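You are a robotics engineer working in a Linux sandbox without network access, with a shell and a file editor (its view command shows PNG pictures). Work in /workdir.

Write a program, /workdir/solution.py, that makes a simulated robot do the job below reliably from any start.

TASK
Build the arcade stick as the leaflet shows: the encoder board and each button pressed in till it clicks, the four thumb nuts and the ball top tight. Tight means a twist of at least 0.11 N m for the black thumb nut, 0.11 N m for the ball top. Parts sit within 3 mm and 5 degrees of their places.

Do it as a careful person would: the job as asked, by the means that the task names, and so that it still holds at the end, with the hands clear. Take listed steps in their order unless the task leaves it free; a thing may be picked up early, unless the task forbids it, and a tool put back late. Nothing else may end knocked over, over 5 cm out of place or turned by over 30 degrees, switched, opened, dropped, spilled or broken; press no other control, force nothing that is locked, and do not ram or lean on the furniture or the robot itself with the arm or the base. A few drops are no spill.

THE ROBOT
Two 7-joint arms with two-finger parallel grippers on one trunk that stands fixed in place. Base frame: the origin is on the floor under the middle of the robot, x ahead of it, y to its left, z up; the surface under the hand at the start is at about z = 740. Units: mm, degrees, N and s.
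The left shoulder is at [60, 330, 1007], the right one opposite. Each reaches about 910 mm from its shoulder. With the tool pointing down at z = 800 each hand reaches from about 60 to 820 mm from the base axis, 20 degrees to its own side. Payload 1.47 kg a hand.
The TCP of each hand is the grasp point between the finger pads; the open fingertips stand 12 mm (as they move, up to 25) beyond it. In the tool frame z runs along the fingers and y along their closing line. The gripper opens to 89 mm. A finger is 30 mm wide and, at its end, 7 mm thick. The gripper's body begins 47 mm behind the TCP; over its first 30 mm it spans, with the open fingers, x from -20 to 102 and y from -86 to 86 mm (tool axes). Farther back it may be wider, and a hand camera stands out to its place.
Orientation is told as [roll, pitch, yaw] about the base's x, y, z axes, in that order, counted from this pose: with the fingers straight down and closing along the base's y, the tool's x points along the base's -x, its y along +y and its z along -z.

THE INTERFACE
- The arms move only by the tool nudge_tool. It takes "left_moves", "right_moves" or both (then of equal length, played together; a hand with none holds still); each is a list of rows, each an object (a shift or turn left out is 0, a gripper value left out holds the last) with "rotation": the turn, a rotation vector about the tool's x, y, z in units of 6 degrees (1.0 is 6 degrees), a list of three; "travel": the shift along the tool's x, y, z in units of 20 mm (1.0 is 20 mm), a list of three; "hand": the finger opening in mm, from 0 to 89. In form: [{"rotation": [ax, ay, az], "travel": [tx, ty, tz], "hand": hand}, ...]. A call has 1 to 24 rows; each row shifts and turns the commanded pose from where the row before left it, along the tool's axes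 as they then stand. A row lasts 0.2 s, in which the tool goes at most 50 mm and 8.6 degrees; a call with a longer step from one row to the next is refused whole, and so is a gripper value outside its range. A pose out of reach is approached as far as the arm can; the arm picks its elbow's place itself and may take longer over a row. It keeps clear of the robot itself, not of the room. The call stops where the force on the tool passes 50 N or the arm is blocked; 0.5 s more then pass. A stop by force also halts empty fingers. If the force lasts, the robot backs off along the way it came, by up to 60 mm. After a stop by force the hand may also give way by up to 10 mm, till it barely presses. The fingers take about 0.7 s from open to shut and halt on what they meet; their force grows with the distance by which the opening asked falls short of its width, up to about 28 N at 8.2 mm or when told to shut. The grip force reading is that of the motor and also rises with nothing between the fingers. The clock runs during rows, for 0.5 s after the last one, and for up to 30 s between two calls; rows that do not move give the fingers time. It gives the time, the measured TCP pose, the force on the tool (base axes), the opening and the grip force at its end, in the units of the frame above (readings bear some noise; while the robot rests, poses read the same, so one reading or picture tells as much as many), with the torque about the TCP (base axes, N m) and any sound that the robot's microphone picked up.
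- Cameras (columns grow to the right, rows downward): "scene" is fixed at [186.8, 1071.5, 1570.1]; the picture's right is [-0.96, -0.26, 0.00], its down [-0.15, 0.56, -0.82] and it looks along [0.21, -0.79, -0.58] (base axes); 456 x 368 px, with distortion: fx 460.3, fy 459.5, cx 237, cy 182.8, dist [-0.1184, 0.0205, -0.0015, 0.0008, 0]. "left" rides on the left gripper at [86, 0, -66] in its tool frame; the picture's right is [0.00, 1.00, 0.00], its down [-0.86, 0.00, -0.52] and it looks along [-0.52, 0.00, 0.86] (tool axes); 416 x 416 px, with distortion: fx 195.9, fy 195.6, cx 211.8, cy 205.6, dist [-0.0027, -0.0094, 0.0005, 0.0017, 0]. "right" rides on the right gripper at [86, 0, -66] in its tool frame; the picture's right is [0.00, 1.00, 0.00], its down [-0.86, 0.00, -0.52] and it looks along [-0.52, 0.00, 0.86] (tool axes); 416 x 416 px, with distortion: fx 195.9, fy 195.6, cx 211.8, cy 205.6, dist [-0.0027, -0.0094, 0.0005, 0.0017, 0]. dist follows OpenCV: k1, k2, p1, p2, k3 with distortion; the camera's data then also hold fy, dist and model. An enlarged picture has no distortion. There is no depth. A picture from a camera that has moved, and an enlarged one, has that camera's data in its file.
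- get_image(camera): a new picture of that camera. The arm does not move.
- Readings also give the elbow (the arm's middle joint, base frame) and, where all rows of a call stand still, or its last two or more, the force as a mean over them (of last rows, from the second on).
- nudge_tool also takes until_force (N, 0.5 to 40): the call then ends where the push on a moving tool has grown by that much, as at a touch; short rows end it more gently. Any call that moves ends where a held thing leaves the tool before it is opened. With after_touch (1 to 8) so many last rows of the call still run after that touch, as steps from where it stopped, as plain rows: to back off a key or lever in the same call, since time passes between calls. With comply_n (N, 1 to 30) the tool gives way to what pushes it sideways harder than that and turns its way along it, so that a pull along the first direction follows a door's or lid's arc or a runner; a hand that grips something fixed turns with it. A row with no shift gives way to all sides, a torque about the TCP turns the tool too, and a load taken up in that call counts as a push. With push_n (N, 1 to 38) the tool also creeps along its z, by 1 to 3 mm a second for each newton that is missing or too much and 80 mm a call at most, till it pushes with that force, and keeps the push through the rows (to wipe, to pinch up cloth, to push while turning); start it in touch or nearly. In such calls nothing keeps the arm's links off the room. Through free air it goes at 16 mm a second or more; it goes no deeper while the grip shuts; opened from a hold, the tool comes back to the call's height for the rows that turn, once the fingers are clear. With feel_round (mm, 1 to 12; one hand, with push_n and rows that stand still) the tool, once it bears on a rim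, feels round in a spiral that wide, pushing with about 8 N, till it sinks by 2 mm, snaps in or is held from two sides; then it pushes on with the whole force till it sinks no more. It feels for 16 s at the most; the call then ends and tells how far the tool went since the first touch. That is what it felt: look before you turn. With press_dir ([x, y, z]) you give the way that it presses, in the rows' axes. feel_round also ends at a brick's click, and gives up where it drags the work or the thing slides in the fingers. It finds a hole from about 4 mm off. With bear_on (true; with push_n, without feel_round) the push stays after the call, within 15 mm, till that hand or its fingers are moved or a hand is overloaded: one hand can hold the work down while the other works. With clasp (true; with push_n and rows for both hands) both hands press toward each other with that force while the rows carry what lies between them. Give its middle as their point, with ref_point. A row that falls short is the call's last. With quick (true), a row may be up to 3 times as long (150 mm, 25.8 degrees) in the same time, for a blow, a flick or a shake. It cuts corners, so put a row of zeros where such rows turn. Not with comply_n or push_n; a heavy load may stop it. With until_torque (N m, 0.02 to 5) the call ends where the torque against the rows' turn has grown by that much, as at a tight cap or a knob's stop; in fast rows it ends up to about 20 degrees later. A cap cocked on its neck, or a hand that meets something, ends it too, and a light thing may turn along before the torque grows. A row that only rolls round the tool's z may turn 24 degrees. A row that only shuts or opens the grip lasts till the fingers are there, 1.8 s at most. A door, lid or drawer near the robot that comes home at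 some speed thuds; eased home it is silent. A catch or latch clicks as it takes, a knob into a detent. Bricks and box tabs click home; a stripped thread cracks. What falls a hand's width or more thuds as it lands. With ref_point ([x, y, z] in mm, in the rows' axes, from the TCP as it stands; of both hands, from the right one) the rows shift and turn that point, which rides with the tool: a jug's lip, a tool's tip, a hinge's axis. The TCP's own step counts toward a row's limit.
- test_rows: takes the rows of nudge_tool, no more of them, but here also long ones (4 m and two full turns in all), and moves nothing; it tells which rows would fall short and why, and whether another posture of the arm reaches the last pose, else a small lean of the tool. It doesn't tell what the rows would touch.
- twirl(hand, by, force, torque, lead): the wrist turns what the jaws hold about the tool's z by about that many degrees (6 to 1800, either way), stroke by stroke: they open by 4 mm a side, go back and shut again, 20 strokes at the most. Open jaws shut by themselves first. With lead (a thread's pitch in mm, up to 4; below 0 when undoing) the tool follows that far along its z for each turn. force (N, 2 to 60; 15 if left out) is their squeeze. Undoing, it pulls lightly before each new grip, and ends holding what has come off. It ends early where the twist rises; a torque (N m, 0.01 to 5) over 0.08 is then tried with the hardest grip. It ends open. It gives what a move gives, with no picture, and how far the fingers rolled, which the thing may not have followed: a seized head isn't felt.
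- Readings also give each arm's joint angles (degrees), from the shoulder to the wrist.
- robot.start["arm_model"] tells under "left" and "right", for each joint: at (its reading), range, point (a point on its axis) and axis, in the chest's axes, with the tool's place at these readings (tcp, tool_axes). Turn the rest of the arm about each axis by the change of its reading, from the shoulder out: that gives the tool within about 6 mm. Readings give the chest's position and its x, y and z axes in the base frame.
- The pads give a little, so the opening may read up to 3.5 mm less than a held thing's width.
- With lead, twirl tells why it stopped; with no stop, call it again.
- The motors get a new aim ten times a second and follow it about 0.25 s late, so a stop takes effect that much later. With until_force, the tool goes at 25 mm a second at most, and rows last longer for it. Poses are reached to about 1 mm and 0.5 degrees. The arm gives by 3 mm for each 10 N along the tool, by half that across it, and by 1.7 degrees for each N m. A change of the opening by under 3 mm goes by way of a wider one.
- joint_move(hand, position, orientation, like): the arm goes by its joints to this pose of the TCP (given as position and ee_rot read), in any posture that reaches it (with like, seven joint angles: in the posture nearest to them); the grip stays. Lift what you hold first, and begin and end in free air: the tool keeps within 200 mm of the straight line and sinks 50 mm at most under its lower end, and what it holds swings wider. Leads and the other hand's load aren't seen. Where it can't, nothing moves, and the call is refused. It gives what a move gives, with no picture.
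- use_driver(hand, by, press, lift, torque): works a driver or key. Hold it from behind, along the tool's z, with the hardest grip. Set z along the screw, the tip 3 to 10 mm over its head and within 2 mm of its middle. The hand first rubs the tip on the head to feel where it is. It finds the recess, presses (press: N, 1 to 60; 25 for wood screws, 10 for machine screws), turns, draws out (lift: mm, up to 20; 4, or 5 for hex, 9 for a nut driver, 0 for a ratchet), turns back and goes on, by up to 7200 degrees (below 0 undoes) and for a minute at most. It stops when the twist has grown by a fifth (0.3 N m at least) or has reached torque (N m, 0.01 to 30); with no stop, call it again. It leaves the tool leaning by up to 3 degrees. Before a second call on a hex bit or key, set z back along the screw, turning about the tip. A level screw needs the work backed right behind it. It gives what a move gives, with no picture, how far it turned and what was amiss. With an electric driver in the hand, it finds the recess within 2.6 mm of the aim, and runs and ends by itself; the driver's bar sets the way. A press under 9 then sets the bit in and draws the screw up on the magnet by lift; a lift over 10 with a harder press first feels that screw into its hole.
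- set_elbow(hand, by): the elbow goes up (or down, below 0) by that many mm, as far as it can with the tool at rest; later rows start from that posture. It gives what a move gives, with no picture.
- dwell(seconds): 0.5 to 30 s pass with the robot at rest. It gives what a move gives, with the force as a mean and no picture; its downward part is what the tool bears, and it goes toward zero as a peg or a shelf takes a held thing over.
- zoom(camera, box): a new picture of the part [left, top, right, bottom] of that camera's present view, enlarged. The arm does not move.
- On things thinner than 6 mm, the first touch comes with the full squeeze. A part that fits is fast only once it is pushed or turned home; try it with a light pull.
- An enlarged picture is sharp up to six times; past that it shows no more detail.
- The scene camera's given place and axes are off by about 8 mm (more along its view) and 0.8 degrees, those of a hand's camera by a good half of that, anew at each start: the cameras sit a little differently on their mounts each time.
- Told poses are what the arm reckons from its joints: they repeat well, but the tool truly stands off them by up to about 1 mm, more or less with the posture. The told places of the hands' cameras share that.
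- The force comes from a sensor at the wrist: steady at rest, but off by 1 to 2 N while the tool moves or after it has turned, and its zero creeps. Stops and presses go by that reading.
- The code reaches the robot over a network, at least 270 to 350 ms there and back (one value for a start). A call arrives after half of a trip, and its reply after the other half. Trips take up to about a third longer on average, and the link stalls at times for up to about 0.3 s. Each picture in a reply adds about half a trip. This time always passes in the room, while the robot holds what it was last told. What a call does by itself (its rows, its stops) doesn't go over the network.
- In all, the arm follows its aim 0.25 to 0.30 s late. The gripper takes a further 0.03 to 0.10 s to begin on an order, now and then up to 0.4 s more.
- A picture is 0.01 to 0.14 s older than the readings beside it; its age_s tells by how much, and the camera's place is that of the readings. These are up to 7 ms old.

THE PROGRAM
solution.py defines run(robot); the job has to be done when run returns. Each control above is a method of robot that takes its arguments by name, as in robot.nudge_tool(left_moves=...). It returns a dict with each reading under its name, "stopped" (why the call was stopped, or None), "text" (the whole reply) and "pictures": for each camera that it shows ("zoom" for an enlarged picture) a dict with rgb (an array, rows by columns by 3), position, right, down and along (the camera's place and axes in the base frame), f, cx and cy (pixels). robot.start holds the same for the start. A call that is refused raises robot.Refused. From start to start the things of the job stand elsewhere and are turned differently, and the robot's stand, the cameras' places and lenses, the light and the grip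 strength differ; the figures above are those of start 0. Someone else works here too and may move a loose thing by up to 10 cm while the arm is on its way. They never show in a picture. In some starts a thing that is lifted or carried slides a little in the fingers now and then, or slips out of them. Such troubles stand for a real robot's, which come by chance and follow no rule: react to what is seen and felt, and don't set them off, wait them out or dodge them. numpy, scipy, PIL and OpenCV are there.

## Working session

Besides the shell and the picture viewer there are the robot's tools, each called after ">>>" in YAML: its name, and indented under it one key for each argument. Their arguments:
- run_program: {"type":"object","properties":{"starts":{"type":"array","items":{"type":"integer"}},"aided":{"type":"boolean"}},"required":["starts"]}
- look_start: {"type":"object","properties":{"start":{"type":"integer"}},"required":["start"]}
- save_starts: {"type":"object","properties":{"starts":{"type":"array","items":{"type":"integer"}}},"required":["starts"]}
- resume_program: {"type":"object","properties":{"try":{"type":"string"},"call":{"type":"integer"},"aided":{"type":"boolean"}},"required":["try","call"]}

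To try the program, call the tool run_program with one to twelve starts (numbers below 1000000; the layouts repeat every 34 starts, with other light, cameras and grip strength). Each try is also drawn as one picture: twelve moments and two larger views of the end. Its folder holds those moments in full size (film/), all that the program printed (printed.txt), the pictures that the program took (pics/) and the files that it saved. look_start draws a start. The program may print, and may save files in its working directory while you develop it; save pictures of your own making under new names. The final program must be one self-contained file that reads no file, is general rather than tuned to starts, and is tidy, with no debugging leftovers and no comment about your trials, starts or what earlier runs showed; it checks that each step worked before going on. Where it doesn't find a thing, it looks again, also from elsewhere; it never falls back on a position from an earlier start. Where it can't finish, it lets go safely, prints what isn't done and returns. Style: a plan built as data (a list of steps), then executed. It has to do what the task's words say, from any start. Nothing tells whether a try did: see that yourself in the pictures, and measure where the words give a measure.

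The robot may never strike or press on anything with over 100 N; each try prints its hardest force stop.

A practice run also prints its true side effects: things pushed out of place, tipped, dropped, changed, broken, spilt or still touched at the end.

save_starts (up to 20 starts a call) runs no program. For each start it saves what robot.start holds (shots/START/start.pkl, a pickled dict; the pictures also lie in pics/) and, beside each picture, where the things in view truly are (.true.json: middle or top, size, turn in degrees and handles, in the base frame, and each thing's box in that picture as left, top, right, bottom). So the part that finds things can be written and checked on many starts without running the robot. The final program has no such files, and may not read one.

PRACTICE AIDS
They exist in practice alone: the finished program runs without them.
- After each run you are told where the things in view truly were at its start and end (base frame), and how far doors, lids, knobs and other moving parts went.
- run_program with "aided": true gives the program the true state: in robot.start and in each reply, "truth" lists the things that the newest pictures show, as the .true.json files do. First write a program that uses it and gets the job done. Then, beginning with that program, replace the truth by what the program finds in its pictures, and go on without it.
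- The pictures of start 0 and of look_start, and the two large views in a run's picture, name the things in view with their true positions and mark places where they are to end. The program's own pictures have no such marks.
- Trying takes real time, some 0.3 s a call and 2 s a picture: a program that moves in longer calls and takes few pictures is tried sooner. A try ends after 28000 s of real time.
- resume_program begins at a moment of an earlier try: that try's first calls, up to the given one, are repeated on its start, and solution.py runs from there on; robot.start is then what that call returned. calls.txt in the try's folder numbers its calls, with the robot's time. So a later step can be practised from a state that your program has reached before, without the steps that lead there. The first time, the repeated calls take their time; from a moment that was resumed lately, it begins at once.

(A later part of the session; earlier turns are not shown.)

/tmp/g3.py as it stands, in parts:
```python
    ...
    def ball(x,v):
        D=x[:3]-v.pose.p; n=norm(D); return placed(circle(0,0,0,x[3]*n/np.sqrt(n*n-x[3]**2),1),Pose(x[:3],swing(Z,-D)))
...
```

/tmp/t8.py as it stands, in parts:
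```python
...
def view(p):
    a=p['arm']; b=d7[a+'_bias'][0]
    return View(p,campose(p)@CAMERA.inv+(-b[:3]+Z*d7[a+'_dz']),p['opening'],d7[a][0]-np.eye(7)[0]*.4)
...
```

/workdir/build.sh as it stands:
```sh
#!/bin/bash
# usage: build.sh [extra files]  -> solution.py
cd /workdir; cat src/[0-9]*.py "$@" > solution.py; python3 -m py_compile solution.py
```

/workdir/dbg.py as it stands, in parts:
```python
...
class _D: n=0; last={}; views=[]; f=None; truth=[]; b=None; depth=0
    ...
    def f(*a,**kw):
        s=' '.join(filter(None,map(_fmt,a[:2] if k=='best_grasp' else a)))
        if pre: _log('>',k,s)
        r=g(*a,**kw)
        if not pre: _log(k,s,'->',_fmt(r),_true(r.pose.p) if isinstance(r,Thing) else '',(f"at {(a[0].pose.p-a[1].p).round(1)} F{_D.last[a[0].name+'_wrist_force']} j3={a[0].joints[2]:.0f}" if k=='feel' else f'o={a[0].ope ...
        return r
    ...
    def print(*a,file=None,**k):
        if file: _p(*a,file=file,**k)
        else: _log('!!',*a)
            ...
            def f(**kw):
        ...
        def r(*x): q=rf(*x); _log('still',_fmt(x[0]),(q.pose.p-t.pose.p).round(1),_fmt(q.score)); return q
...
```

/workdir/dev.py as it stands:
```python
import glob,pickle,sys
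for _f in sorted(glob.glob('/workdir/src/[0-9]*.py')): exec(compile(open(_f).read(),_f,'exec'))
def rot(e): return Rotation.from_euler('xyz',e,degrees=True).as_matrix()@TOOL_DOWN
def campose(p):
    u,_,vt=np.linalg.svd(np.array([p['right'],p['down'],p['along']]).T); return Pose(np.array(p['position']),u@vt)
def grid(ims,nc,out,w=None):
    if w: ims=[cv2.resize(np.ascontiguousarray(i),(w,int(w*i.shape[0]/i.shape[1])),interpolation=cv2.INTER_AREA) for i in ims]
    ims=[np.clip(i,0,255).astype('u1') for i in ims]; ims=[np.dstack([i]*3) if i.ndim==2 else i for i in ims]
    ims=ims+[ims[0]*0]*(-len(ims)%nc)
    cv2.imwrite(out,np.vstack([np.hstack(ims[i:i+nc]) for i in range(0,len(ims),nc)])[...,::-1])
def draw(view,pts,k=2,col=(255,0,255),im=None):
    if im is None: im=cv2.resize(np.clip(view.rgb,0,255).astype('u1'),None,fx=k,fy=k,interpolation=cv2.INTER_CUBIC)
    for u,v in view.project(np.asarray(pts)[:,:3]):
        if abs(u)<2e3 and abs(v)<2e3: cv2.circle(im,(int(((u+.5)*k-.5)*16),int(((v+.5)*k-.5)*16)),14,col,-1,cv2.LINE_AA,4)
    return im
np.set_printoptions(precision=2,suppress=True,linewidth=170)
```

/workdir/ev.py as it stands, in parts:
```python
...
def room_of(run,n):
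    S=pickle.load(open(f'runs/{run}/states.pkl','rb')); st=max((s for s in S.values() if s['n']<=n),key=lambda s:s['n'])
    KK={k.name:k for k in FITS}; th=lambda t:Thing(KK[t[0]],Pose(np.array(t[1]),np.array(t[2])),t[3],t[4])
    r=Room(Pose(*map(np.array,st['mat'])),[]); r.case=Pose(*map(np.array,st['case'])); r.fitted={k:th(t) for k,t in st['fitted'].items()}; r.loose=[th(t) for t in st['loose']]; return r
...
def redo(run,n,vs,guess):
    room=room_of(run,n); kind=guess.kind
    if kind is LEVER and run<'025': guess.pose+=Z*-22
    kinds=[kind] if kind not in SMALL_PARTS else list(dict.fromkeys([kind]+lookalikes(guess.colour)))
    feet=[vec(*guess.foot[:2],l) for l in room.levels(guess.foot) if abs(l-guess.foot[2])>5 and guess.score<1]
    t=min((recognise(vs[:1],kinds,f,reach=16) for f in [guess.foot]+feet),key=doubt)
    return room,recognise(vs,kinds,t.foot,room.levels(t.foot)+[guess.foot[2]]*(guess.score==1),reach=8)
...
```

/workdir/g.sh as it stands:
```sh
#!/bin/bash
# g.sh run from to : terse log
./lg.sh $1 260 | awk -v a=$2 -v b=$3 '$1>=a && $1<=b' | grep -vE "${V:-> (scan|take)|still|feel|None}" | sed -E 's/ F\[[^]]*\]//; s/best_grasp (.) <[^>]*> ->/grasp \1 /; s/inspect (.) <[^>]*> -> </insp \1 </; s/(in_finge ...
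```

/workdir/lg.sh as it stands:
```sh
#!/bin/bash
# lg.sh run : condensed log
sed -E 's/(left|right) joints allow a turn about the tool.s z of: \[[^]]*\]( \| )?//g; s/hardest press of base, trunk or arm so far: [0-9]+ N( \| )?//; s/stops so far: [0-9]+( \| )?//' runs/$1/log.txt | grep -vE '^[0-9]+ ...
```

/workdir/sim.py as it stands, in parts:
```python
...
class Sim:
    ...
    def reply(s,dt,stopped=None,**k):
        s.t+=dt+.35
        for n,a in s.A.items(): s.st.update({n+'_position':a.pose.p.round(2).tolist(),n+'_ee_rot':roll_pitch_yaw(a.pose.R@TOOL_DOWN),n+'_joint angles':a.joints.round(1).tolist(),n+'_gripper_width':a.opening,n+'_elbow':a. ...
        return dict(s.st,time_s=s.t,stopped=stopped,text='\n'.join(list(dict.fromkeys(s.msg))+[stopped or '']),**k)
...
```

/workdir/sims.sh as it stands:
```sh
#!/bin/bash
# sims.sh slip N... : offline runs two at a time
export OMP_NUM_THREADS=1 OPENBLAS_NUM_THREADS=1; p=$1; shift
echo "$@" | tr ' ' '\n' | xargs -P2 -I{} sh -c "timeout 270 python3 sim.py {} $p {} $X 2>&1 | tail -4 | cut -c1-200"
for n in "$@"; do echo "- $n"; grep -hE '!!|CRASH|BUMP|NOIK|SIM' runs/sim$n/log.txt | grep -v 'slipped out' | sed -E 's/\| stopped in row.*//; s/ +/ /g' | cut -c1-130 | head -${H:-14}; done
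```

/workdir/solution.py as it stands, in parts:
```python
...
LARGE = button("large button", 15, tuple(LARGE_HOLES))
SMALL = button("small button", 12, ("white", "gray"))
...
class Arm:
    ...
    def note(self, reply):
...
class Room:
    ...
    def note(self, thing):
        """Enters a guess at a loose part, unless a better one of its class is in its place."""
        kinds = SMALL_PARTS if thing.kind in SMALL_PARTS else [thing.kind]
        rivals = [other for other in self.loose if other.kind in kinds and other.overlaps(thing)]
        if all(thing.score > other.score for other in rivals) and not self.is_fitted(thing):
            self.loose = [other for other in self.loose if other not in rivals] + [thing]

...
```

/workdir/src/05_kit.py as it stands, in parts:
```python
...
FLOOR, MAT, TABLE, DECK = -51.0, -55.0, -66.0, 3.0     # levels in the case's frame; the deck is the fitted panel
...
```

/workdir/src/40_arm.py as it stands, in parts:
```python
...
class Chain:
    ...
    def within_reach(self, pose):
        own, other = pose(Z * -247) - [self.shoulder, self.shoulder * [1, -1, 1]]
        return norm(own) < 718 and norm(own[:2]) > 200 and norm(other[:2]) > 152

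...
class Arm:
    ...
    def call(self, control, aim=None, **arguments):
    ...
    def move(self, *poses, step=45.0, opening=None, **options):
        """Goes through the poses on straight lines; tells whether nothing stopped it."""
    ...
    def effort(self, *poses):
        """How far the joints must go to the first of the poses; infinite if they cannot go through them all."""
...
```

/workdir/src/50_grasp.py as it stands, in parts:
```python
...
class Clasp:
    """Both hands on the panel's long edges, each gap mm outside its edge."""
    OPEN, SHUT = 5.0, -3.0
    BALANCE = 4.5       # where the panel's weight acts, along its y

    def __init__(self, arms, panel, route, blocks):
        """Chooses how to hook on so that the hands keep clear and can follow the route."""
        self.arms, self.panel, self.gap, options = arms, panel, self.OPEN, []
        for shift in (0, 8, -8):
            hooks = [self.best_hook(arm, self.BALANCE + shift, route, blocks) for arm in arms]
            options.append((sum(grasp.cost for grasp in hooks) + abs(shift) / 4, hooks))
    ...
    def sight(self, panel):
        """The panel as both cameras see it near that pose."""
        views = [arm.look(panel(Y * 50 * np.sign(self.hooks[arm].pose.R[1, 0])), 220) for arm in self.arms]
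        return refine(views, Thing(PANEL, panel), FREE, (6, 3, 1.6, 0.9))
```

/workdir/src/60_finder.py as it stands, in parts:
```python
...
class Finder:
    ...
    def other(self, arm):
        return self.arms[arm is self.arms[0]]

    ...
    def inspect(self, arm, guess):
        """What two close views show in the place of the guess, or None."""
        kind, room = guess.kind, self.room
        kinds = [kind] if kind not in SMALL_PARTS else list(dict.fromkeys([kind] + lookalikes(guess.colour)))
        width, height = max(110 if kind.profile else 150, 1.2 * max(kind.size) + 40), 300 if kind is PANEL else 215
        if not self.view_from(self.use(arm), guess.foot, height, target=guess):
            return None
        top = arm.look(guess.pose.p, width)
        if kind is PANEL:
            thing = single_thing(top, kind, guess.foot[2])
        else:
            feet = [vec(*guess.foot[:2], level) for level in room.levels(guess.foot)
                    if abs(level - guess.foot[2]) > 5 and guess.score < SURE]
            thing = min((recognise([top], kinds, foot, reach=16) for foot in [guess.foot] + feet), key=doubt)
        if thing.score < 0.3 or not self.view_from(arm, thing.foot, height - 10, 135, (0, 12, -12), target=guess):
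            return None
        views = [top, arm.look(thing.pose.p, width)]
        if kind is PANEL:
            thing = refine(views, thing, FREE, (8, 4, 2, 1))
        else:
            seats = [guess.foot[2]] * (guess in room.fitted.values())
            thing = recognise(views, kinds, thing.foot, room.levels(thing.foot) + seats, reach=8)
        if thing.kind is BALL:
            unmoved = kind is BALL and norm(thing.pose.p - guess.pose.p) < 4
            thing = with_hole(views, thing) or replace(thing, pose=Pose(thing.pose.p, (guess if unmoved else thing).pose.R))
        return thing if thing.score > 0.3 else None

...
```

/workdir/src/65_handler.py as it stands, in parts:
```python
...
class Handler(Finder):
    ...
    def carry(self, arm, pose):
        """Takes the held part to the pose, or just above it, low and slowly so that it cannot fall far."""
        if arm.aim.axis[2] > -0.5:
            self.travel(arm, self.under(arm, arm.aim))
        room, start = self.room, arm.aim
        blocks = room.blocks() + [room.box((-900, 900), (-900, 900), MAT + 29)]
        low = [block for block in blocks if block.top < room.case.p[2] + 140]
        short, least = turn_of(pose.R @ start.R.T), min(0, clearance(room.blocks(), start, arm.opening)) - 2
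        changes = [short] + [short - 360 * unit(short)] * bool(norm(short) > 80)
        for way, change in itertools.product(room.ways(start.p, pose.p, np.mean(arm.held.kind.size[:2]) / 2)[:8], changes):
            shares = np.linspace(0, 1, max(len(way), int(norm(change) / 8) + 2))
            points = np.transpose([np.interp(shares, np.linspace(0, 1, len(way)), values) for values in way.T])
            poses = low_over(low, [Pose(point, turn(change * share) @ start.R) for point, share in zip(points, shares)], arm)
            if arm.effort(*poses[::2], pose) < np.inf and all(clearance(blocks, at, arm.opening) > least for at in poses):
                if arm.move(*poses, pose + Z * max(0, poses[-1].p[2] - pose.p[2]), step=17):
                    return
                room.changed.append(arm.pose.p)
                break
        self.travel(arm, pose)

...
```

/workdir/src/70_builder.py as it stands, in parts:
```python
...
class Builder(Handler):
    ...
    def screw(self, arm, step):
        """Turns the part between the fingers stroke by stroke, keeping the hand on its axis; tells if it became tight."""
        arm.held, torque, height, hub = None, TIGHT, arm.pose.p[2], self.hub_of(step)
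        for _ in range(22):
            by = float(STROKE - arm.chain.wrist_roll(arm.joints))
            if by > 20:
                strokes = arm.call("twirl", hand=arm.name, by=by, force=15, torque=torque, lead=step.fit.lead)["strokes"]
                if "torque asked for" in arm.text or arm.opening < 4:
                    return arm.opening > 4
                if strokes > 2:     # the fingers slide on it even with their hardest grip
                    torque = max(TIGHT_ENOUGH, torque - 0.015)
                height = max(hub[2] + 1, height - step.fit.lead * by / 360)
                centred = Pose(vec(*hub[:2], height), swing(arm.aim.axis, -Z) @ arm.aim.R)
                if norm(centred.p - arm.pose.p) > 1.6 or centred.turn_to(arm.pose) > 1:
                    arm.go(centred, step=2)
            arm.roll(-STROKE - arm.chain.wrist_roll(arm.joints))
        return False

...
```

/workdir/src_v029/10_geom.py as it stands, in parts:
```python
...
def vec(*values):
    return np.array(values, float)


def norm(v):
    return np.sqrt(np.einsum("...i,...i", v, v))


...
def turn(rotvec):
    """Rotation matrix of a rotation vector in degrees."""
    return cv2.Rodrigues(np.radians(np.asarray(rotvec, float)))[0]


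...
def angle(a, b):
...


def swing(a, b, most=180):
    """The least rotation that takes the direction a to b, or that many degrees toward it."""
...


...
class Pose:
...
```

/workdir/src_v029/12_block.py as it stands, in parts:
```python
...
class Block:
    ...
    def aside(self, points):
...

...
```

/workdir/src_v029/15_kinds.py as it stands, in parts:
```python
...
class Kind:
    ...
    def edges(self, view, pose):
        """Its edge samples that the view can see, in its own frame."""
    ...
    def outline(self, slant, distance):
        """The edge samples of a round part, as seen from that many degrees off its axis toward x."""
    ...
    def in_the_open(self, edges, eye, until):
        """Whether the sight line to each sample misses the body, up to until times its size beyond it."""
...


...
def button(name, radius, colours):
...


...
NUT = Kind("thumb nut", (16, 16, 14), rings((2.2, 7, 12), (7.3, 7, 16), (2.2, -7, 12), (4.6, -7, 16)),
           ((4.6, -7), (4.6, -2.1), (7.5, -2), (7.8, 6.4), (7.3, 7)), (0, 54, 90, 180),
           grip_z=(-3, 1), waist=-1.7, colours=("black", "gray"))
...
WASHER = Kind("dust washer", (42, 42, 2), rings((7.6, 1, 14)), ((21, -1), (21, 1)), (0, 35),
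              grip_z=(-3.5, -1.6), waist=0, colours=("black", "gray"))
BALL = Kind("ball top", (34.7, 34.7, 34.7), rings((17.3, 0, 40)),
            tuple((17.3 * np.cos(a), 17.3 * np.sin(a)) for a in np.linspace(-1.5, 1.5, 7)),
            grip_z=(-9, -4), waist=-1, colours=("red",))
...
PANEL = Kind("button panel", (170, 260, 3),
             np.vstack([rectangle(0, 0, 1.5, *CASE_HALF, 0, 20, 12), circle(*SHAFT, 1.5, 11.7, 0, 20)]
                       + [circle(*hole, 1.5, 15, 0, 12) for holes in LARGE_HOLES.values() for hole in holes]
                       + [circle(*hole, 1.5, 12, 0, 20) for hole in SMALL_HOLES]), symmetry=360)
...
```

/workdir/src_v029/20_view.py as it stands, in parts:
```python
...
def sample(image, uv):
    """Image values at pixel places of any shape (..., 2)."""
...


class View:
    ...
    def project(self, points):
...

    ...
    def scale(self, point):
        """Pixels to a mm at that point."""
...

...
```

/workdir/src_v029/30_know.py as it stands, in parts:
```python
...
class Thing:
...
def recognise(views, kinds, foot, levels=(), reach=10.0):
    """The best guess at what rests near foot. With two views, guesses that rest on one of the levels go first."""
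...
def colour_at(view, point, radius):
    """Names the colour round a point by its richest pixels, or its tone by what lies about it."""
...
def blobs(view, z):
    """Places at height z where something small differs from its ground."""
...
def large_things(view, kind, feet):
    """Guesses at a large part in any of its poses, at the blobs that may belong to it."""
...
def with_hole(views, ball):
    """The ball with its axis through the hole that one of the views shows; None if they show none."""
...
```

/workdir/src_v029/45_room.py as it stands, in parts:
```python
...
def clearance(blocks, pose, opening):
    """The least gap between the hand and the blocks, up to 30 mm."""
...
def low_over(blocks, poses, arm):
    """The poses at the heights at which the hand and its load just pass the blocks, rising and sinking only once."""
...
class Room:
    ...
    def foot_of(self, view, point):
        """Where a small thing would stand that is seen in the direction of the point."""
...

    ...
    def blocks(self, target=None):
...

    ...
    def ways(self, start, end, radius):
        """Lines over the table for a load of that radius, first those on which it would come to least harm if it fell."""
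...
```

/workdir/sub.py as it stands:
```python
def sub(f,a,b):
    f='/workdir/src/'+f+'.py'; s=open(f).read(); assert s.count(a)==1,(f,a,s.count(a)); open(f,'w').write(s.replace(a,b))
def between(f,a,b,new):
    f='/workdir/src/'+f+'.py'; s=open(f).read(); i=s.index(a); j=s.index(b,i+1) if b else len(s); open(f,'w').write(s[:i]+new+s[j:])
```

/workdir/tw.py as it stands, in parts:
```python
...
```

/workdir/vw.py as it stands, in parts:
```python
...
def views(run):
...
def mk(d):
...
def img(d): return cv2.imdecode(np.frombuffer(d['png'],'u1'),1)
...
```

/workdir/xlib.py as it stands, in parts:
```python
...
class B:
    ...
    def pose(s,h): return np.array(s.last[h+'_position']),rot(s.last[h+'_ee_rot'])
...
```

```bash
cd /workdir; export OMP_NUM_THREADS=1 OPENBLAS_NUM_THREADS=1; cat > e.py <<'E'
from sub import *
sub('60_finder','''            thing = min((recognise([top], kinds, foot, reach=16) for foot in [guess.foot] + feet), key=doubt)
''','''            searches = itertools.product([guess.foot] + feet, (16, 4))
            thing = min((recognise([top], kinds, foot, reach=reach) for foot, reach in searches), key=doubt)
''')
sub('40_arm','norm(other[:2]) > 152','norm(other[:2]) > 162')
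sub('50_grasp','OPEN, SHUT = 5.0, -3.0','OPEN, SHUT = 5.0, -4.5')
E
python3 e.py; sed -i 's/t=min((recognise(vs\[:1\],kinds,f,reach=16) for f in \[guess.foot\]+feet),key=doubt)/t=min((recognise(vs[:1],kinds,f,reach=q) for f in [guess.foot]+feet for q in (16,4)),key=doubt)/' ev.py
cat > t.py <<'E'
from ev import *
run='030_start55'; V=views(run); vs=[mk(V[161]),mk(V[163])]
rng=np.random.default_rng(0)
for z in (747.6,758.6):
  out=[]
  for k in range(14):
    _,b=redo(run,163,vs,Thing(NUT,Pose(vec(222,304,z)+[*rng.uniform(-3,3,2),0],turn(Y*90)),'black',.6))
    out.append(f'{b.kind.name[0]}{angle(b.pose.axis,Z):.0f}:{b.score:.2f}')
  print(z,*out)
E
python3 t.py; python3 rc.py 0 v > my/o0 & python3 rc.py 1 v > my/o1; wait; cat my/o0 my/o1; cat fake.py | head -30 | cut -c1-160
```

```text
747.6 t90:0.64 t90:0.63 t90:0.64 t90:0.63 t90:0.63 t90:0.64 t90:0.63 t90:0.64 t90:0.63 t90:0.64 t90:0.64 t90:0.63 t90:0.63 t90:0.63
758.6 t90:0.64 t90:0.64 t90:0.63 t90:0.65 t90:0.64 t90:0.64 t90:0.64 t90:0.64 t90:0.64 t90:0.64 t90:0.64 t90:0.64 t90:0.64 t90:0.63
large0:10/10 large135:3/3 large180:9/9 large90:39/39 shaft0:5/5 shaft180:6/6 shaft90:12/12 thumb0:12/12 thumb180:24/24 thumb45:15/15 thumb90:27/30 sum 162 165 cpu 0.65
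25_12:318 thumb90(t90) th0:0.79d22 th0:0.78d22 th0:0.79d22
large0:10/10 large135:3/3 large180:9/9 large90:36/36 shaft0:8/8 shaft180:3/3 shaft90:15/15 thumb0:8/8 thumb180:24/24 thumb45:27/27 thumb90:24/24 sum 167 167 cpu 0.65
"""kinematic stand-in for the robot: checks reach and routes in all layouts"""
from dev import *
import json,collections,time
class Fake:
    class Refused(Exception): pass
    def __init__(s,n):
        s.start=pickle.load(open(f'shots/{n}/start.pkl','rb')); s.st=dict(s.start); s.n=collections.Counter(); s.bad=[]
    def set(s,a,pose,j):
        s.st[a.name+'_position']=pose.p; s.st[a.name+'_ee_rot']=roll_pitch_yaw(pose.R@TOOL_DOWN); s.st[a.name+'_joint angles']=j
    def joint_move(s,hand,position,orientation,like):
        a=s.arms[hand]; path=np.array([a.chain.forward(j)[0].p for j in np.linspace(a.joints,like,11)])
        d=unit(path[-1]-path[0]); off=path-path[0]; off=norm(off-np.outer(off@d,d)).max(); sink=min(path[0,2],path[-1,2])-path[:,2].min()
        if off>200 or sink>50: s.n['refused']+=1; raise s.Refused('no way')
        s.n['jm']+=1; s.set(a,Pose(vec(*position),rot(orientation)),like); return s.st
    def nudge_tool(s,**k):
        s.n['nudge']+=1
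        for name,a in s.arms.items():
            if name+'_moves' not in k: continue
            p=a.aim
            for r in k[name+'_moves']:
                p=p@Pose(vec(*r.get('travel',[0,0,0]))*20,turn(vec(*r.get('rotation',[0,0,0]))*6))
                if 'hand' in r: s.st[name+'_gripper_width']=r['hand']
            j=a.chain.solve(p)
            if j is None: s.bad.append((name,p.p.round())); j=a.joints
            s.set(a,p,j)
        return s.st
def take(a,thing,width):
    a.grip(width); hold=a.pose.inv@thing.pose; a.held=replace(thing,pose=hold+-Y*hold.p[1])
Arm.take=take; Arm.look=lambda *a:None
class B(Builder):
```

```bash
cd /workdir; export OMP_NUM_THREADS=1 OPENBLAS_NUM_THREADS=1; grep -n "class \|def __init__\|true.json\|parts" sim.py | head -20 | cut -c1-200; ./sims.sh 0.05 26 21
```

```text
6:class Sim:
7:    class Refused(Exception): pass
8:    def __init__(s,n,slip,seed):
11:        T=json.load(open(glob.glob(f'/workdir/shots/{n}/pics/*scene.true.json')[0]))['things']
21 76s sim 2500s unseated: []
26 93s sim 1895s unseated: ['dust washer', 'ball top']
- 26
642 1481s !! fit the green large button at (-31, -97): the large button has slid in the fingers
810 1761s nudge_tool heard: thud SIM [388. 112. 822.] t35 
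899 1891s !! fit the dust washer at (-4, 78): no dust washer is to be found
901 1895s !! not done: fit the dust washer at (-4, 78); fit the ball top at (-4, 78)
- 21
310 704s nudge_tool heard: thud SIM [349. -46. 758.] t180 
1002 2286s !! fit the ball top at (-4, 78): the ball top sat askew on its thread
1115 2500s !! the arcade stick is built
```

```bash
cd /workdir; V='> (take)|move_case|feel|carry' W=130 ./g.sh sim26 805 900 | head -40; V='> (take)|move_case|carry' W=130 ./g.sh sim21 955 1002 | tail -22
```

```text
805 1752s still (v805) [-0.1 -0.2 0. ] 0.91
808 1756s take L <black dust [286. -4.9 764. ] t0 1.00> 42 -> None o=42.0
810 1761s nudge_tool heard: thud SIM [388. 112. 822.] t35 | stopped in row 13: the held thing left the tool 
810 1761s !! dust washer at (-4, 78): the dust washer has slipped out of the fingers
810 1761s > recover 
815 1767s > scan -51.65 15.45 290.00
817 1769s > scan 0 0 290
819 1771s > scan 0 200 290
821 1774s > scan 190 0 290
823 1777s > scan 190 200 290
825 1780s > scan -170 0 290
828 1785s > scan -170 200 290
830 1788s > scan 0 -200 290
832 1791s > scan 190 -200 290
834 1794s > scan 0 370 290
837 1799s > scan -170 -200 290
839 1802s > scan 190 370 290
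841 1805s > scan -170 370 290
843 1808s > scan 0 -400 290
846 1813s > scan 190 -400 290
848 1816s > scan -170 -400 290
851 1822s > scan -120 -335 350
853 1824s > scan -170 -400 290
855 1826s > scan -170 -200 290
857 1829s > scan 0 -400 290
860 1834s > scan 0 -200 290
862 1837s > scan -120 -55 350
864 1840s > scan 115 -335 350
866 1843s > scan -170 0 290
868 1846s > scan 190 -400 290
870 1849s > scan 0 0 290
872 1852s > scan 190 -200 290
874 1855s > scan 115 -55 350
881 1865s inspect L <gray dust [505.2 157.6 821.9] t35 0.38> -> None 
881 1865s > scan 190 0 290
883 1868s > scan -170 200 290
885 1871s > scan 0 200 290
887 1874s > scan -120 235 350
889 1877s > scan 115 235 350
891 1880s > scan 190 200 290
958 2132s twirl by=210 tq=0.16 j3=0.0 j7=-105.1 [429.03, 183.03, 869.99]
961 2145s twirl by=210 tq=0.16 j3=0.0 j7=-105.1 [429.02, 183.03, 871.16]
963 2158s twirl by=210 tq=0.16 j3=0.0 j7=-105.1 [429.02, 183.03, 870.57]
965 2170s twirl by=210 tq=0.16 j3=0.0 j7=-105.1 [429.02, 183.03, 869.99]
968 2183s twirl by=210 tq=0.16 j3=0.0 j7=-105.1 [429.02, 183.03, 871.16]
970 2195s twirl by=210 tq=0.16 j3=0.0 j7=-105.1 [429.02, 183.03, 870.57]
972 2208s twirl by=210 tq=0.16 j3=0.0 j7=-105.1 [429.02, 183.03, 869.99]
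975 2221s twirl by=210 tq=0.16 j3=0.0 j7=-105.1 [429.02, 183.02, 871.16]
982 2230s feel L [429. 183. 892.8]y-96.7t0 -> 14.29 at [-0. 0. 14.3]
982 2230s probe L [429. 183. 872.5] 9 -> 10.29 
987 2236s feel L [429. 183. 892.8]y-96.7t0 -> 14.29 at [-0. 0. 14.3]
987 2236s probe L [429. 183. 872.5] 12 -> 10.29 
991 2244s feel L [429. 183. 881.]y158.3t0 -> -0.00 at [-0. 0. -0.]
993 2255s twirl by=-210 tq=None j3=0.0 j7=105.0 [429.02, 183.03, 881.62]
996 2268s twirl by=-210 tq=None j3=0.0 j7=105.0 [429.02, 183.03, 882.2]
999 2282s twirl by=-210 tq=None j3=0.0 j7=105.0 [429.02, 183.03, 882.78]
1001 2284s take L <red ball [429. 183. 867.1] t0 1.00> 34.60 -> None o=34.6
1002 2286s feel L [429. 183. 894.8]y-96.7t0 -> 0.00 at [0. 0. 0.]
1002 2286s !! ball top at (-4, 78): the ball top sat askew on its thread
1002 2286s > recover 
1002 2286s > set_down L
```

```bash
cd /workdir; export OMP_NUM_THREADS=1 OPENBLAS_NUM_THREADS=1; cat > t.py <<'E'
from ev import *
run='sim26'; V=views(run); p=vec(388,112,822); ims=[]
for k in (817,819,821):
    v=mk(V[k]); r=room_of(run,k); u=v.project(p).astype(int); im=img(V[k])
    ims.append(cv2.resize(im[max(u[1]-70,0):u[1]+70,max(u[0]-70,0):u[0]+70],(330,330),interpolation=cv2.INTER_CUBIC))
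    feet=[r.foot_of(v,q) for q in blobs(v,r.mat.p[2]+MAT+8)]; feet=[f for f in feet if f is not None and norm((f-p)[:2])<35]
    print(k,[(f.round(),colour_at(v,f+Z*8,7)) for f in feet])
    print([(t.pose.p.round(),round(angle(t.pose.axis,Z)),t.colour,round(t.score,2)) for t in large_things(v,WASHER,feet)])
grid(ims,3,'my/m.png')
E
python3 t.py
```

```text
817 [(array([355., 112., 809.]), 'gray'), (array([394., 112., 809.]), 'black'), (array([377.,  99., 809.]), 'black'), (array([377., 123., 809.]), 'black'), (array([390.,  92., 809.]), 'black'), (array([402., 126., 809.]), 'blue'), (array([412., 107., 809.]), 'white')]
[(array([371.,  91., 822.]), 35, 'gray', np.float64(0.17)), (array([388., 112., 822.]), 35, 'black', np.float64(0.95)), (array([388., 112., 822.]), 35, 'black', np.float64(0.95)), (array([388., 112., 822.]), 35, 'black', np.float64(0.95))]
819 [(array([384., 112., 809.]), 'black'), (array([411., 106., 809.]), 'white'), (array([375.,  99., 809.]), 'black'), (array([375., 126., 809.]), 'black'), (array([392.,  93., 809.]), 'black'), (array([402., 126., 809.]), 'blue')]
[(array([388., 112., 822.]), 35, 'black', np.float64(0.95)), (array([388., 112., 822.]), 35, 'black', np.float64(0.95)), (array([388., 112., 822.]), 35, 'black', np.float64(0.95))]
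821 []
[]
```

View /workdir/my/m.png

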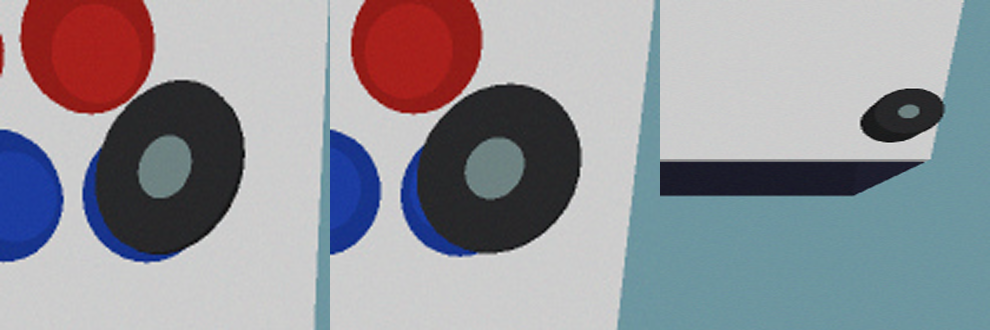

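```bash
cd /workdir; export OMP_NUM_THREADS=1 OPENBLAS_NUM_THREADS=1; cat > e.py <<'E'
from sub import *
between('45_room','        alike = [other for other in self.fitted','    def note(self, thing):','''        def alike(other):
            looks = (other.colour, "gray", "white") + ("black",) * (other.kind is not LARGE)
            return other.kind in (thing.kind, NUT, LARGE, SMALL) and (thing.colour in looks or not thing.kind.colours)
        return any(norm((thing.pose.p - other.pose.p)[:2]) < (other.kind.size[0] / 2 if other.kind.profile else 10)
                   for other in filter(alike, self.fitted.values()))

''')
E
python3 e.py; ./build.sh; cat > lint.py <<'E'
import ast,collections,re
s=open('solution.py').read(); t=ast.parse(s); uses=collections.Counter(); defs=[]
for n in ast.walk(t):
    if isinstance(n,ast.Name): (uses.update([n.id]) if isinstance(n.ctx,ast.Load) else defs.append(n.id))
    elif isinstance(n,ast.Attribute): (uses.update([n.attr]) if isinstance(n.ctx,ast.Load) else defs.append(n.attr))
    elif isinstance(n,(ast.FunctionDef,ast.ClassDef)): defs.append(n.name)
    elif isinstance(n,ast.alias): defs.append(n.asname or n.name)
print('unused',sorted({d for d in defs if not uses[d] and not d.startswith('_')}))
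for f in ast.walk(t):
    if isinstance(f,ast.FunctionDef):
        ld={n.id for n in ast.walk(f) if isinstance(n,ast.Name) and isinstance(n.ctx,ast.Load)}
        st={n.id for n in ast.walk(f) if isinstance(n,ast.Name) and isinstance(n.ctx,ast.Store)}|{a.arg for a in f.args.args}
        if st-ld-{'_','self'}: print(f.name,st-ld-{'_','self'})
L=s.split('\n'); print(len(L),'lines; over 120:',sum(len(l)>120 for l in L),'max',max(map(len,L)))
E
python3 lint.py; cat src/00_head.py; awk 'length>120{print FILENAME":"FNR": "$0}' src/*.py | sed -E 's/^src\///; s/\.py//'; H=8 ./sims.sh 0.05 26 28
```

```text
unused ['run']
2221 lines; over 120: 21 max 132
"""Builds the arcade stick kit with the two-armed robot."""
import contextlib
import copy
import itertools
import re
from dataclasses import dataclass, field, replace
from functools import cache, cached_property

import cv2
import numpy as np
from scipy.ndimage import maximum_filter1d
from scipy.optimize import least_squares
from scipy.spatial.transform import Rotation
15_kinds:65:         return np.vstack([outline[self.in_the_open(outline, eye, 1)], self.marks[self.in_the_open(self.marks, eye, -0.03)]])
15_kinds:84:     return Kind(name, (2 * flange, 2 * flange, 26), marks, profile, (0, 82, 137, 180), grip_z=(0.5, 6.1), colours=colours)
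15_kinds:122: SINGLE_LEVELS = {PANEL: (MAT + 22, MAT + 4), LEVER: (MAT, TABLE), BOARD: (MAT + 3,), WASHER: (MAT + 12.5, MAT - 4, DECK)}
25_find:13:     return np.dstack(np.meshgrid(np.arange(low[0], high[0], pitch), np.arange(low[1], high[1], pitch), [z], indexing="ij"))
30_know:65:             uv = view.project((edges[:, :3] - thing.pose.p) @ turns.transpose(0, 2, 1) + thing.pose.p + changes[:, None, :3])
30_know:82:             parts.append((((view.project(points + moves) - uv) * normal).sum(2).T, ((found - uv) * normal).sum(1), trust))
30_know:191:     inner, outer = sample(view.tones, middle + 0.75 * rim), sample(view.tones, middle + rim + 6 * ways * view.scale(thing.pose.p))
30_know:240:     turns = swing(Z, view.pose.p - ball.pose.p) @ Rotation.from_rotvec(spots[norm(spots) < 68], degrees=True).as_matrix()
45_room:52:         heights.append(max((block.top + 9 + pose.p[2] - points[block.aside(points) < reach, 2]).max(initial=0) for block in blocks))
45_room:103:         walls = [Block(self.case @ Pose((a + b) / 2), np.abs(a - b)[:2] / 2 + 2) for a, b in zip(ends, np.roll(ends, 1, 0))]
45_room:161:         """Lines over the table for a load of that radius, first those on which it would come to least harm if it fell."""
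45_room:221:         covers = [leaflet] + [thing.blocks[0] for thing in things + self.loose if thing.kind is PANEL and thing.score > 0.5]
60_finder:51:         if len(straight) > 4 or abs(arm.joints[2]) > 25 or any(clearance(blocks, place, 60) < 0 for place in straight[:-1]):
60_finder:60:         """Goes by the joints to the pose or to just above it, by the first route that is clear and that the robot takes."""
60_finder:80:             free = min(block.aside(sight[sight[:, 2] < block.top]).min(initial=20) for block in near) if slant > 0 else 20
60_finder:185:             thing = with_hole(views, thing) or replace(thing, pose=Pose(thing.pose.p, (guess if unmoved else thing).pose.R))
65_handler:107:         for way, change in itertools.product(room.ways(start.p, pose.p, np.mean(arm.held.kind.size[:2]) / 2)[:8], changes):
65_handler:110:             poses = low_over(low, [Pose(point, turn(change * share) @ start.R) for point, share in zip(points, shares)], arm)
65_handler:111:             if arm.effort(*poses[::2], pose) < np.inf and all(clearance(blocks, at, arm.opening) > least for at in poses):
70_builder:138:         """Turns the part between the fingers stroke by stroke, keeping the hand on its axis; tells if it became tight."""
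70_builder:143:                 strokes = arm.call("twirl", hand=arm.name, by=by, force=15, torque=torque, lead=step.fit.lead)["strokes"]
26 81s sim 2005s unseated: []
28 87s sim 2341s unseated: []
- 26
642 1481s !! fit the green large button at (-31, -97): the large button has slid in the fingers
810 1761s nudge_tool heard: thud SIM [388. 112. 822.] t35 
898 2005s !! the arcade stick is built
- 28
847 1843s nudge_tool heard: thud SIM [ 411. -114. 758.] t90 
1076 2341s !! the arcade stick is built
```

```bash
cd /workdir; export OMP_NUM_THREADS=1 OPENBLAS_NUM_THREADS=1; cat > e.py <<'E'
from sub import *
sub('15_kinds','''        return np.vstack([outline[self.in_the_open(outline, eye, 1)], self.marks[self.in_the_open(self.marks, eye, -0.03)]])
''','''        marks = self.marks[self.in_the_open(self.marks, eye, -0.03)]
        return np.vstack([outline[self.in_the_open(outline, eye, 1)], marks])
''')
sub('15_kinds','''profile, (0, 82, 137, 180), grip_z=''','''profile, (0, 82, 137, 180),
                grip_z=''')
sub('15_kinds','''BOARD: (MAT + 3,), WASHER: (MAT''','''BOARD: (MAT + 3,),
                 WASHER: (MAT''')
sub('25_find','''    return np.dstack(np.meshgrid(np.arange(low[0], high[0], pitch), np.arange(low[1], high[1], pitch), [z], indexing="ij"))
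''','''    xs, ys = np.arange(low[0], high[0], pitch), np.arange(low[1], high[1], pitch)
    return np.dstack(np.meshgrid(xs, ys, [z], indexing="ij"))
''')
sub('30_know','''            uv = view.project((edges[:, :3] - thing.pose.p) @ turns.transpose(0, 2, 1) + thing.pose.p + changes[:, None, :3])
''','''            turned = (edges[:, :3] - thing.pose.p) @ turns.transpose(0, 2, 1)
            uv = view.project(turned + thing.pose.p + changes[:, None, :3])
''')
sub('30_know','''            parts.append((((view.project(points + moves) - uv) * normal).sum(2).T, ((found - uv) * normal).sum(1), trust))
''','''            slopes = ((view.project(points + moves) - uv) * normal).sum(2).T
            parts.append((slopes, ((found - uv) * normal).sum(1), trust))
''')
sub('30_know','''    inner, outer = sample(view.tones, middle + 0.75 * rim), sample(view.tones, middle + rim + 6 * ways * view.scale(thing.pose.p))
''','''    inner = sample(view.tones, middle + 0.75 * rim)
    outer = sample(view.tones, middle + rim + 6 * ways * view.scale(thing.pose.p))
''')
sub('30_know','''    turns = swing(Z, view.pose.p - ball.pose.p) @ Rotation.from_rotvec(spots[norm(spots) < 68], degrees=True).as_matrix()
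''','''    facing = swing(Z, view.pose.p - ball.pose.p)
    turns = facing @ Rotation.from_rotvec(spots[norm(spots) < 68], degrees=True).as_matrix()
''')
sub('45_room','''        heights.append(max((block.top + 9 + pose.p[2] - points[block.aside(points) < reach, 2]).max(initial=0) for block in blocks))
''','''        drops = 9 + pose.p[2] - points[:, 2]
        heights.append(max((block.top + drops[block.aside(points) < reach]).max(initial=0) for block in blocks))
''')
sub('45_room','''np.abs(a - b)[:2] / 2 + 2) for a, b in zip''','''np.abs(a - b)[:2] / 2 + 2)
                 for a, b in zip''')
sub('45_room','first those on which it would come to least harm if it fell."""','first those where a fall would do least harm."""')
sub('45_room','''        covers = [leaflet] + [thing.blocks[0] for thing in things + self.loose if thing.kind is PANEL and thing.score > 0.5]
''','''        panels = [thing for thing in things + self.loose if thing.kind is PANEL and thing.score > 0.5]
        covers = [leaflet] + [panel.blocks[0] for panel in panels]
''')
sub('60_finder','''        if len(straight) > 4 or abs(arm.joints[2]) > 25 or any(clearance(blocks, place, 60) < 0 for place in straight[:-1]):
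''','''        if len(straight) > 4 or abs(arm.joints[2]) > 25 or any(clearance(blocks, at, 60) < 0 for at in straight[:-1]):
''')
sub('60_finder','to the pose or to just above it, by the first route that is clear and that the robot takes.','to the pose or to just above it, by the first clear route that the robot takes.')
sub('60_finder','''            free = min(block.aside(sight[sight[:, 2] < block.top]).min(initial=20) for block in near) if slant > 0 else 20
''','''            gaps = (block.aside(sight[sight[:, 2] < block.top]).min(initial=20) for block in near)
            free = min(gaps) if slant > 0 else 20
''')
sub('60_finder','''            unmoved = kind is BALL and norm(thing.pose.p - guess.pose.p) < 4
            thing = with_hole(views, thing) or replace(thing, pose=Pose(thing.pose.p, (guess if unmoved else thing).pose.R))
''','''            known = guess if kind is BALL and norm(thing.pose.p - guess.pose.p) < 4 else thing
            thing = with_hole(views, thing) or replace(thing, pose=Pose(thing.pose.p, known.pose.R))
''')
between('65_handler','        for way, change in itertools.product(room.ways(','                if arm.move(*poses, pose','''        ways = room.ways(start.p, pose.p, np.mean(arm.held.kind.size[:2]) / 2)
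        for way, change in itertools.product(ways[:8], changes):
            shares = np.linspace(0, 1, max(len(way), int(norm(change) / 8) + 2))
            points = np.transpose([np.interp(shares, np.linspace(0, 1, len(way)), values) for values in way.T])
            poses = [Pose(point, turn(change * share) @ start.R) for point, share in zip(points, shares)]
            poses = low_over(low, poses, arm)
            clear = (clearance(blocks, at, arm.opening) > least for at in poses)
            if arm.effort(*poses[::2], pose) < np.inf and all(clear):
''')
sub('70_builder','"""Turns the part between the fingers stroke by stroke, keeping the hand on its axis; tells if it became tight."""','"""Turns the part stroke by stroke, with the hand kept on its axis; tells whether it became tight."""')
sub('70_builder','''                strokes = arm.call("twirl", hand=arm.name, by=by, force=15, torque=torque, lead=step.fit.lead)["strokes"]
''','''                reply = arm.call("twirl", hand=arm.name, by=by, force=15, torque=torque, lead=step.fit.lead)
''')
sub('70_builder','if strokes > 2:     #','if reply["strokes"] > 2:    #')
E
python3 e.py; ./build.sh; python3 lint.py; H=8 ./sims.sh 0.05 26 28; cp -r src src_v031; ./build.sh dbg.py
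```

```text
unused ['run']
2236 lines; over 120: 0 max 120
26 74s sim 2005s unseated: []
28 81s sim 2341s unseated: []
- 26
642 1481s !! fit the green large button at (-31, -97): the large button has slid in the fingers
810 1761s nudge_tool heard: thud SIM [388. 112. 822.] t35 
898 2005s !! the arcade stick is built
- 28
847 1843s nudge_tool heard: thud SIM [ 411. -114. 758.] t90 
1076 2341s !! the arcade stick is built
```

```bash
cd /workdir; ls runs/029_start52/film; cat > endv.py <<'E'
# endv.py run... : last hand-camera picture of each run
import sys,glob,cv2,numpy as np
ims=[]
for r in sys.argv[1:]:
    f=sorted(glob.glob(f'runs/{r}/pics/*_zoom.png'),key=lambda f:int(f.split('/')[-1].split('_')[0]))[-1]
    im=cv2.resize(cv2.imread(f),(380,380),interpolation=cv2.INTER_AREA); cv2.putText(im,r[9:],(3,16),0,.55,(255,0,255),2); ims.append(im)
while len(ims)%4: ims.append(ims[0]*0)
cv2.imwrite('my/m.png',np.vstack([np.hstack(ims[k:k+4]) for k in range(0,len(ims),4)]))
E
python3 endv.py $(ls runs | grep 029_)
```

```text
00_0s.png
01_50s.png
02_174s.png
03_275s.png
04_422s.png
05_684s.png
06_1058s.png
07_1305s.png
08_1612s.png
09_1989s.png
10_2719s.png
11_3026s.png
```

View /workdir/my/m.png

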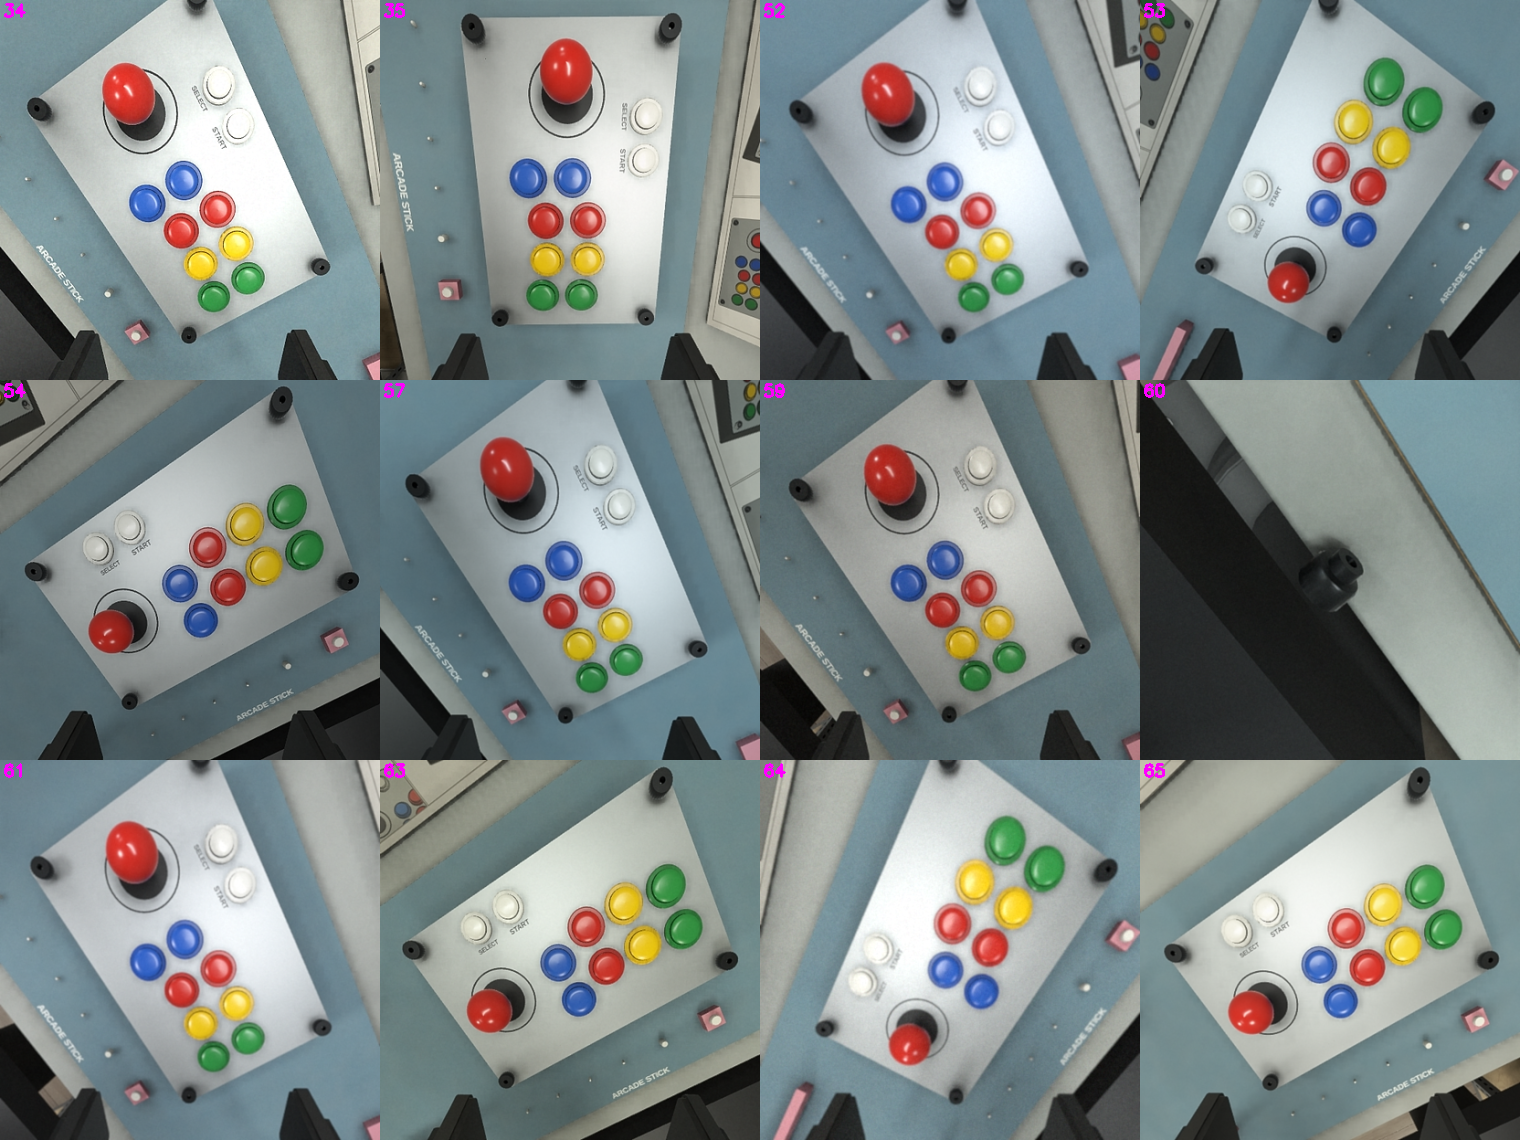

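```bash
cd /workdir; for r in runs/029_*; do echo -n "$(basename $r): $(grep -oE 'heard: [a-z ,]+' $r/log.txt | sed 's/ *$//; s/heard: //' | sort | uniq -c | tr -s ' \n' ' ')"; echo; done; grep -c _wrap solution.py
```

```text
029_start34:  11 snap 
029_start35:  11 snap 
029_start52:  11 snap 
029_start53:  11 snap 
029_start54:  11 snap 
029_start57:  11 snap 
029_start59:  11 snap 
029_start60:  1 snap 
029_start61:  11 snap 
029_start63:  11 snap 
029_start64:  11 snap 
029_start65:  11 snap 
2
```

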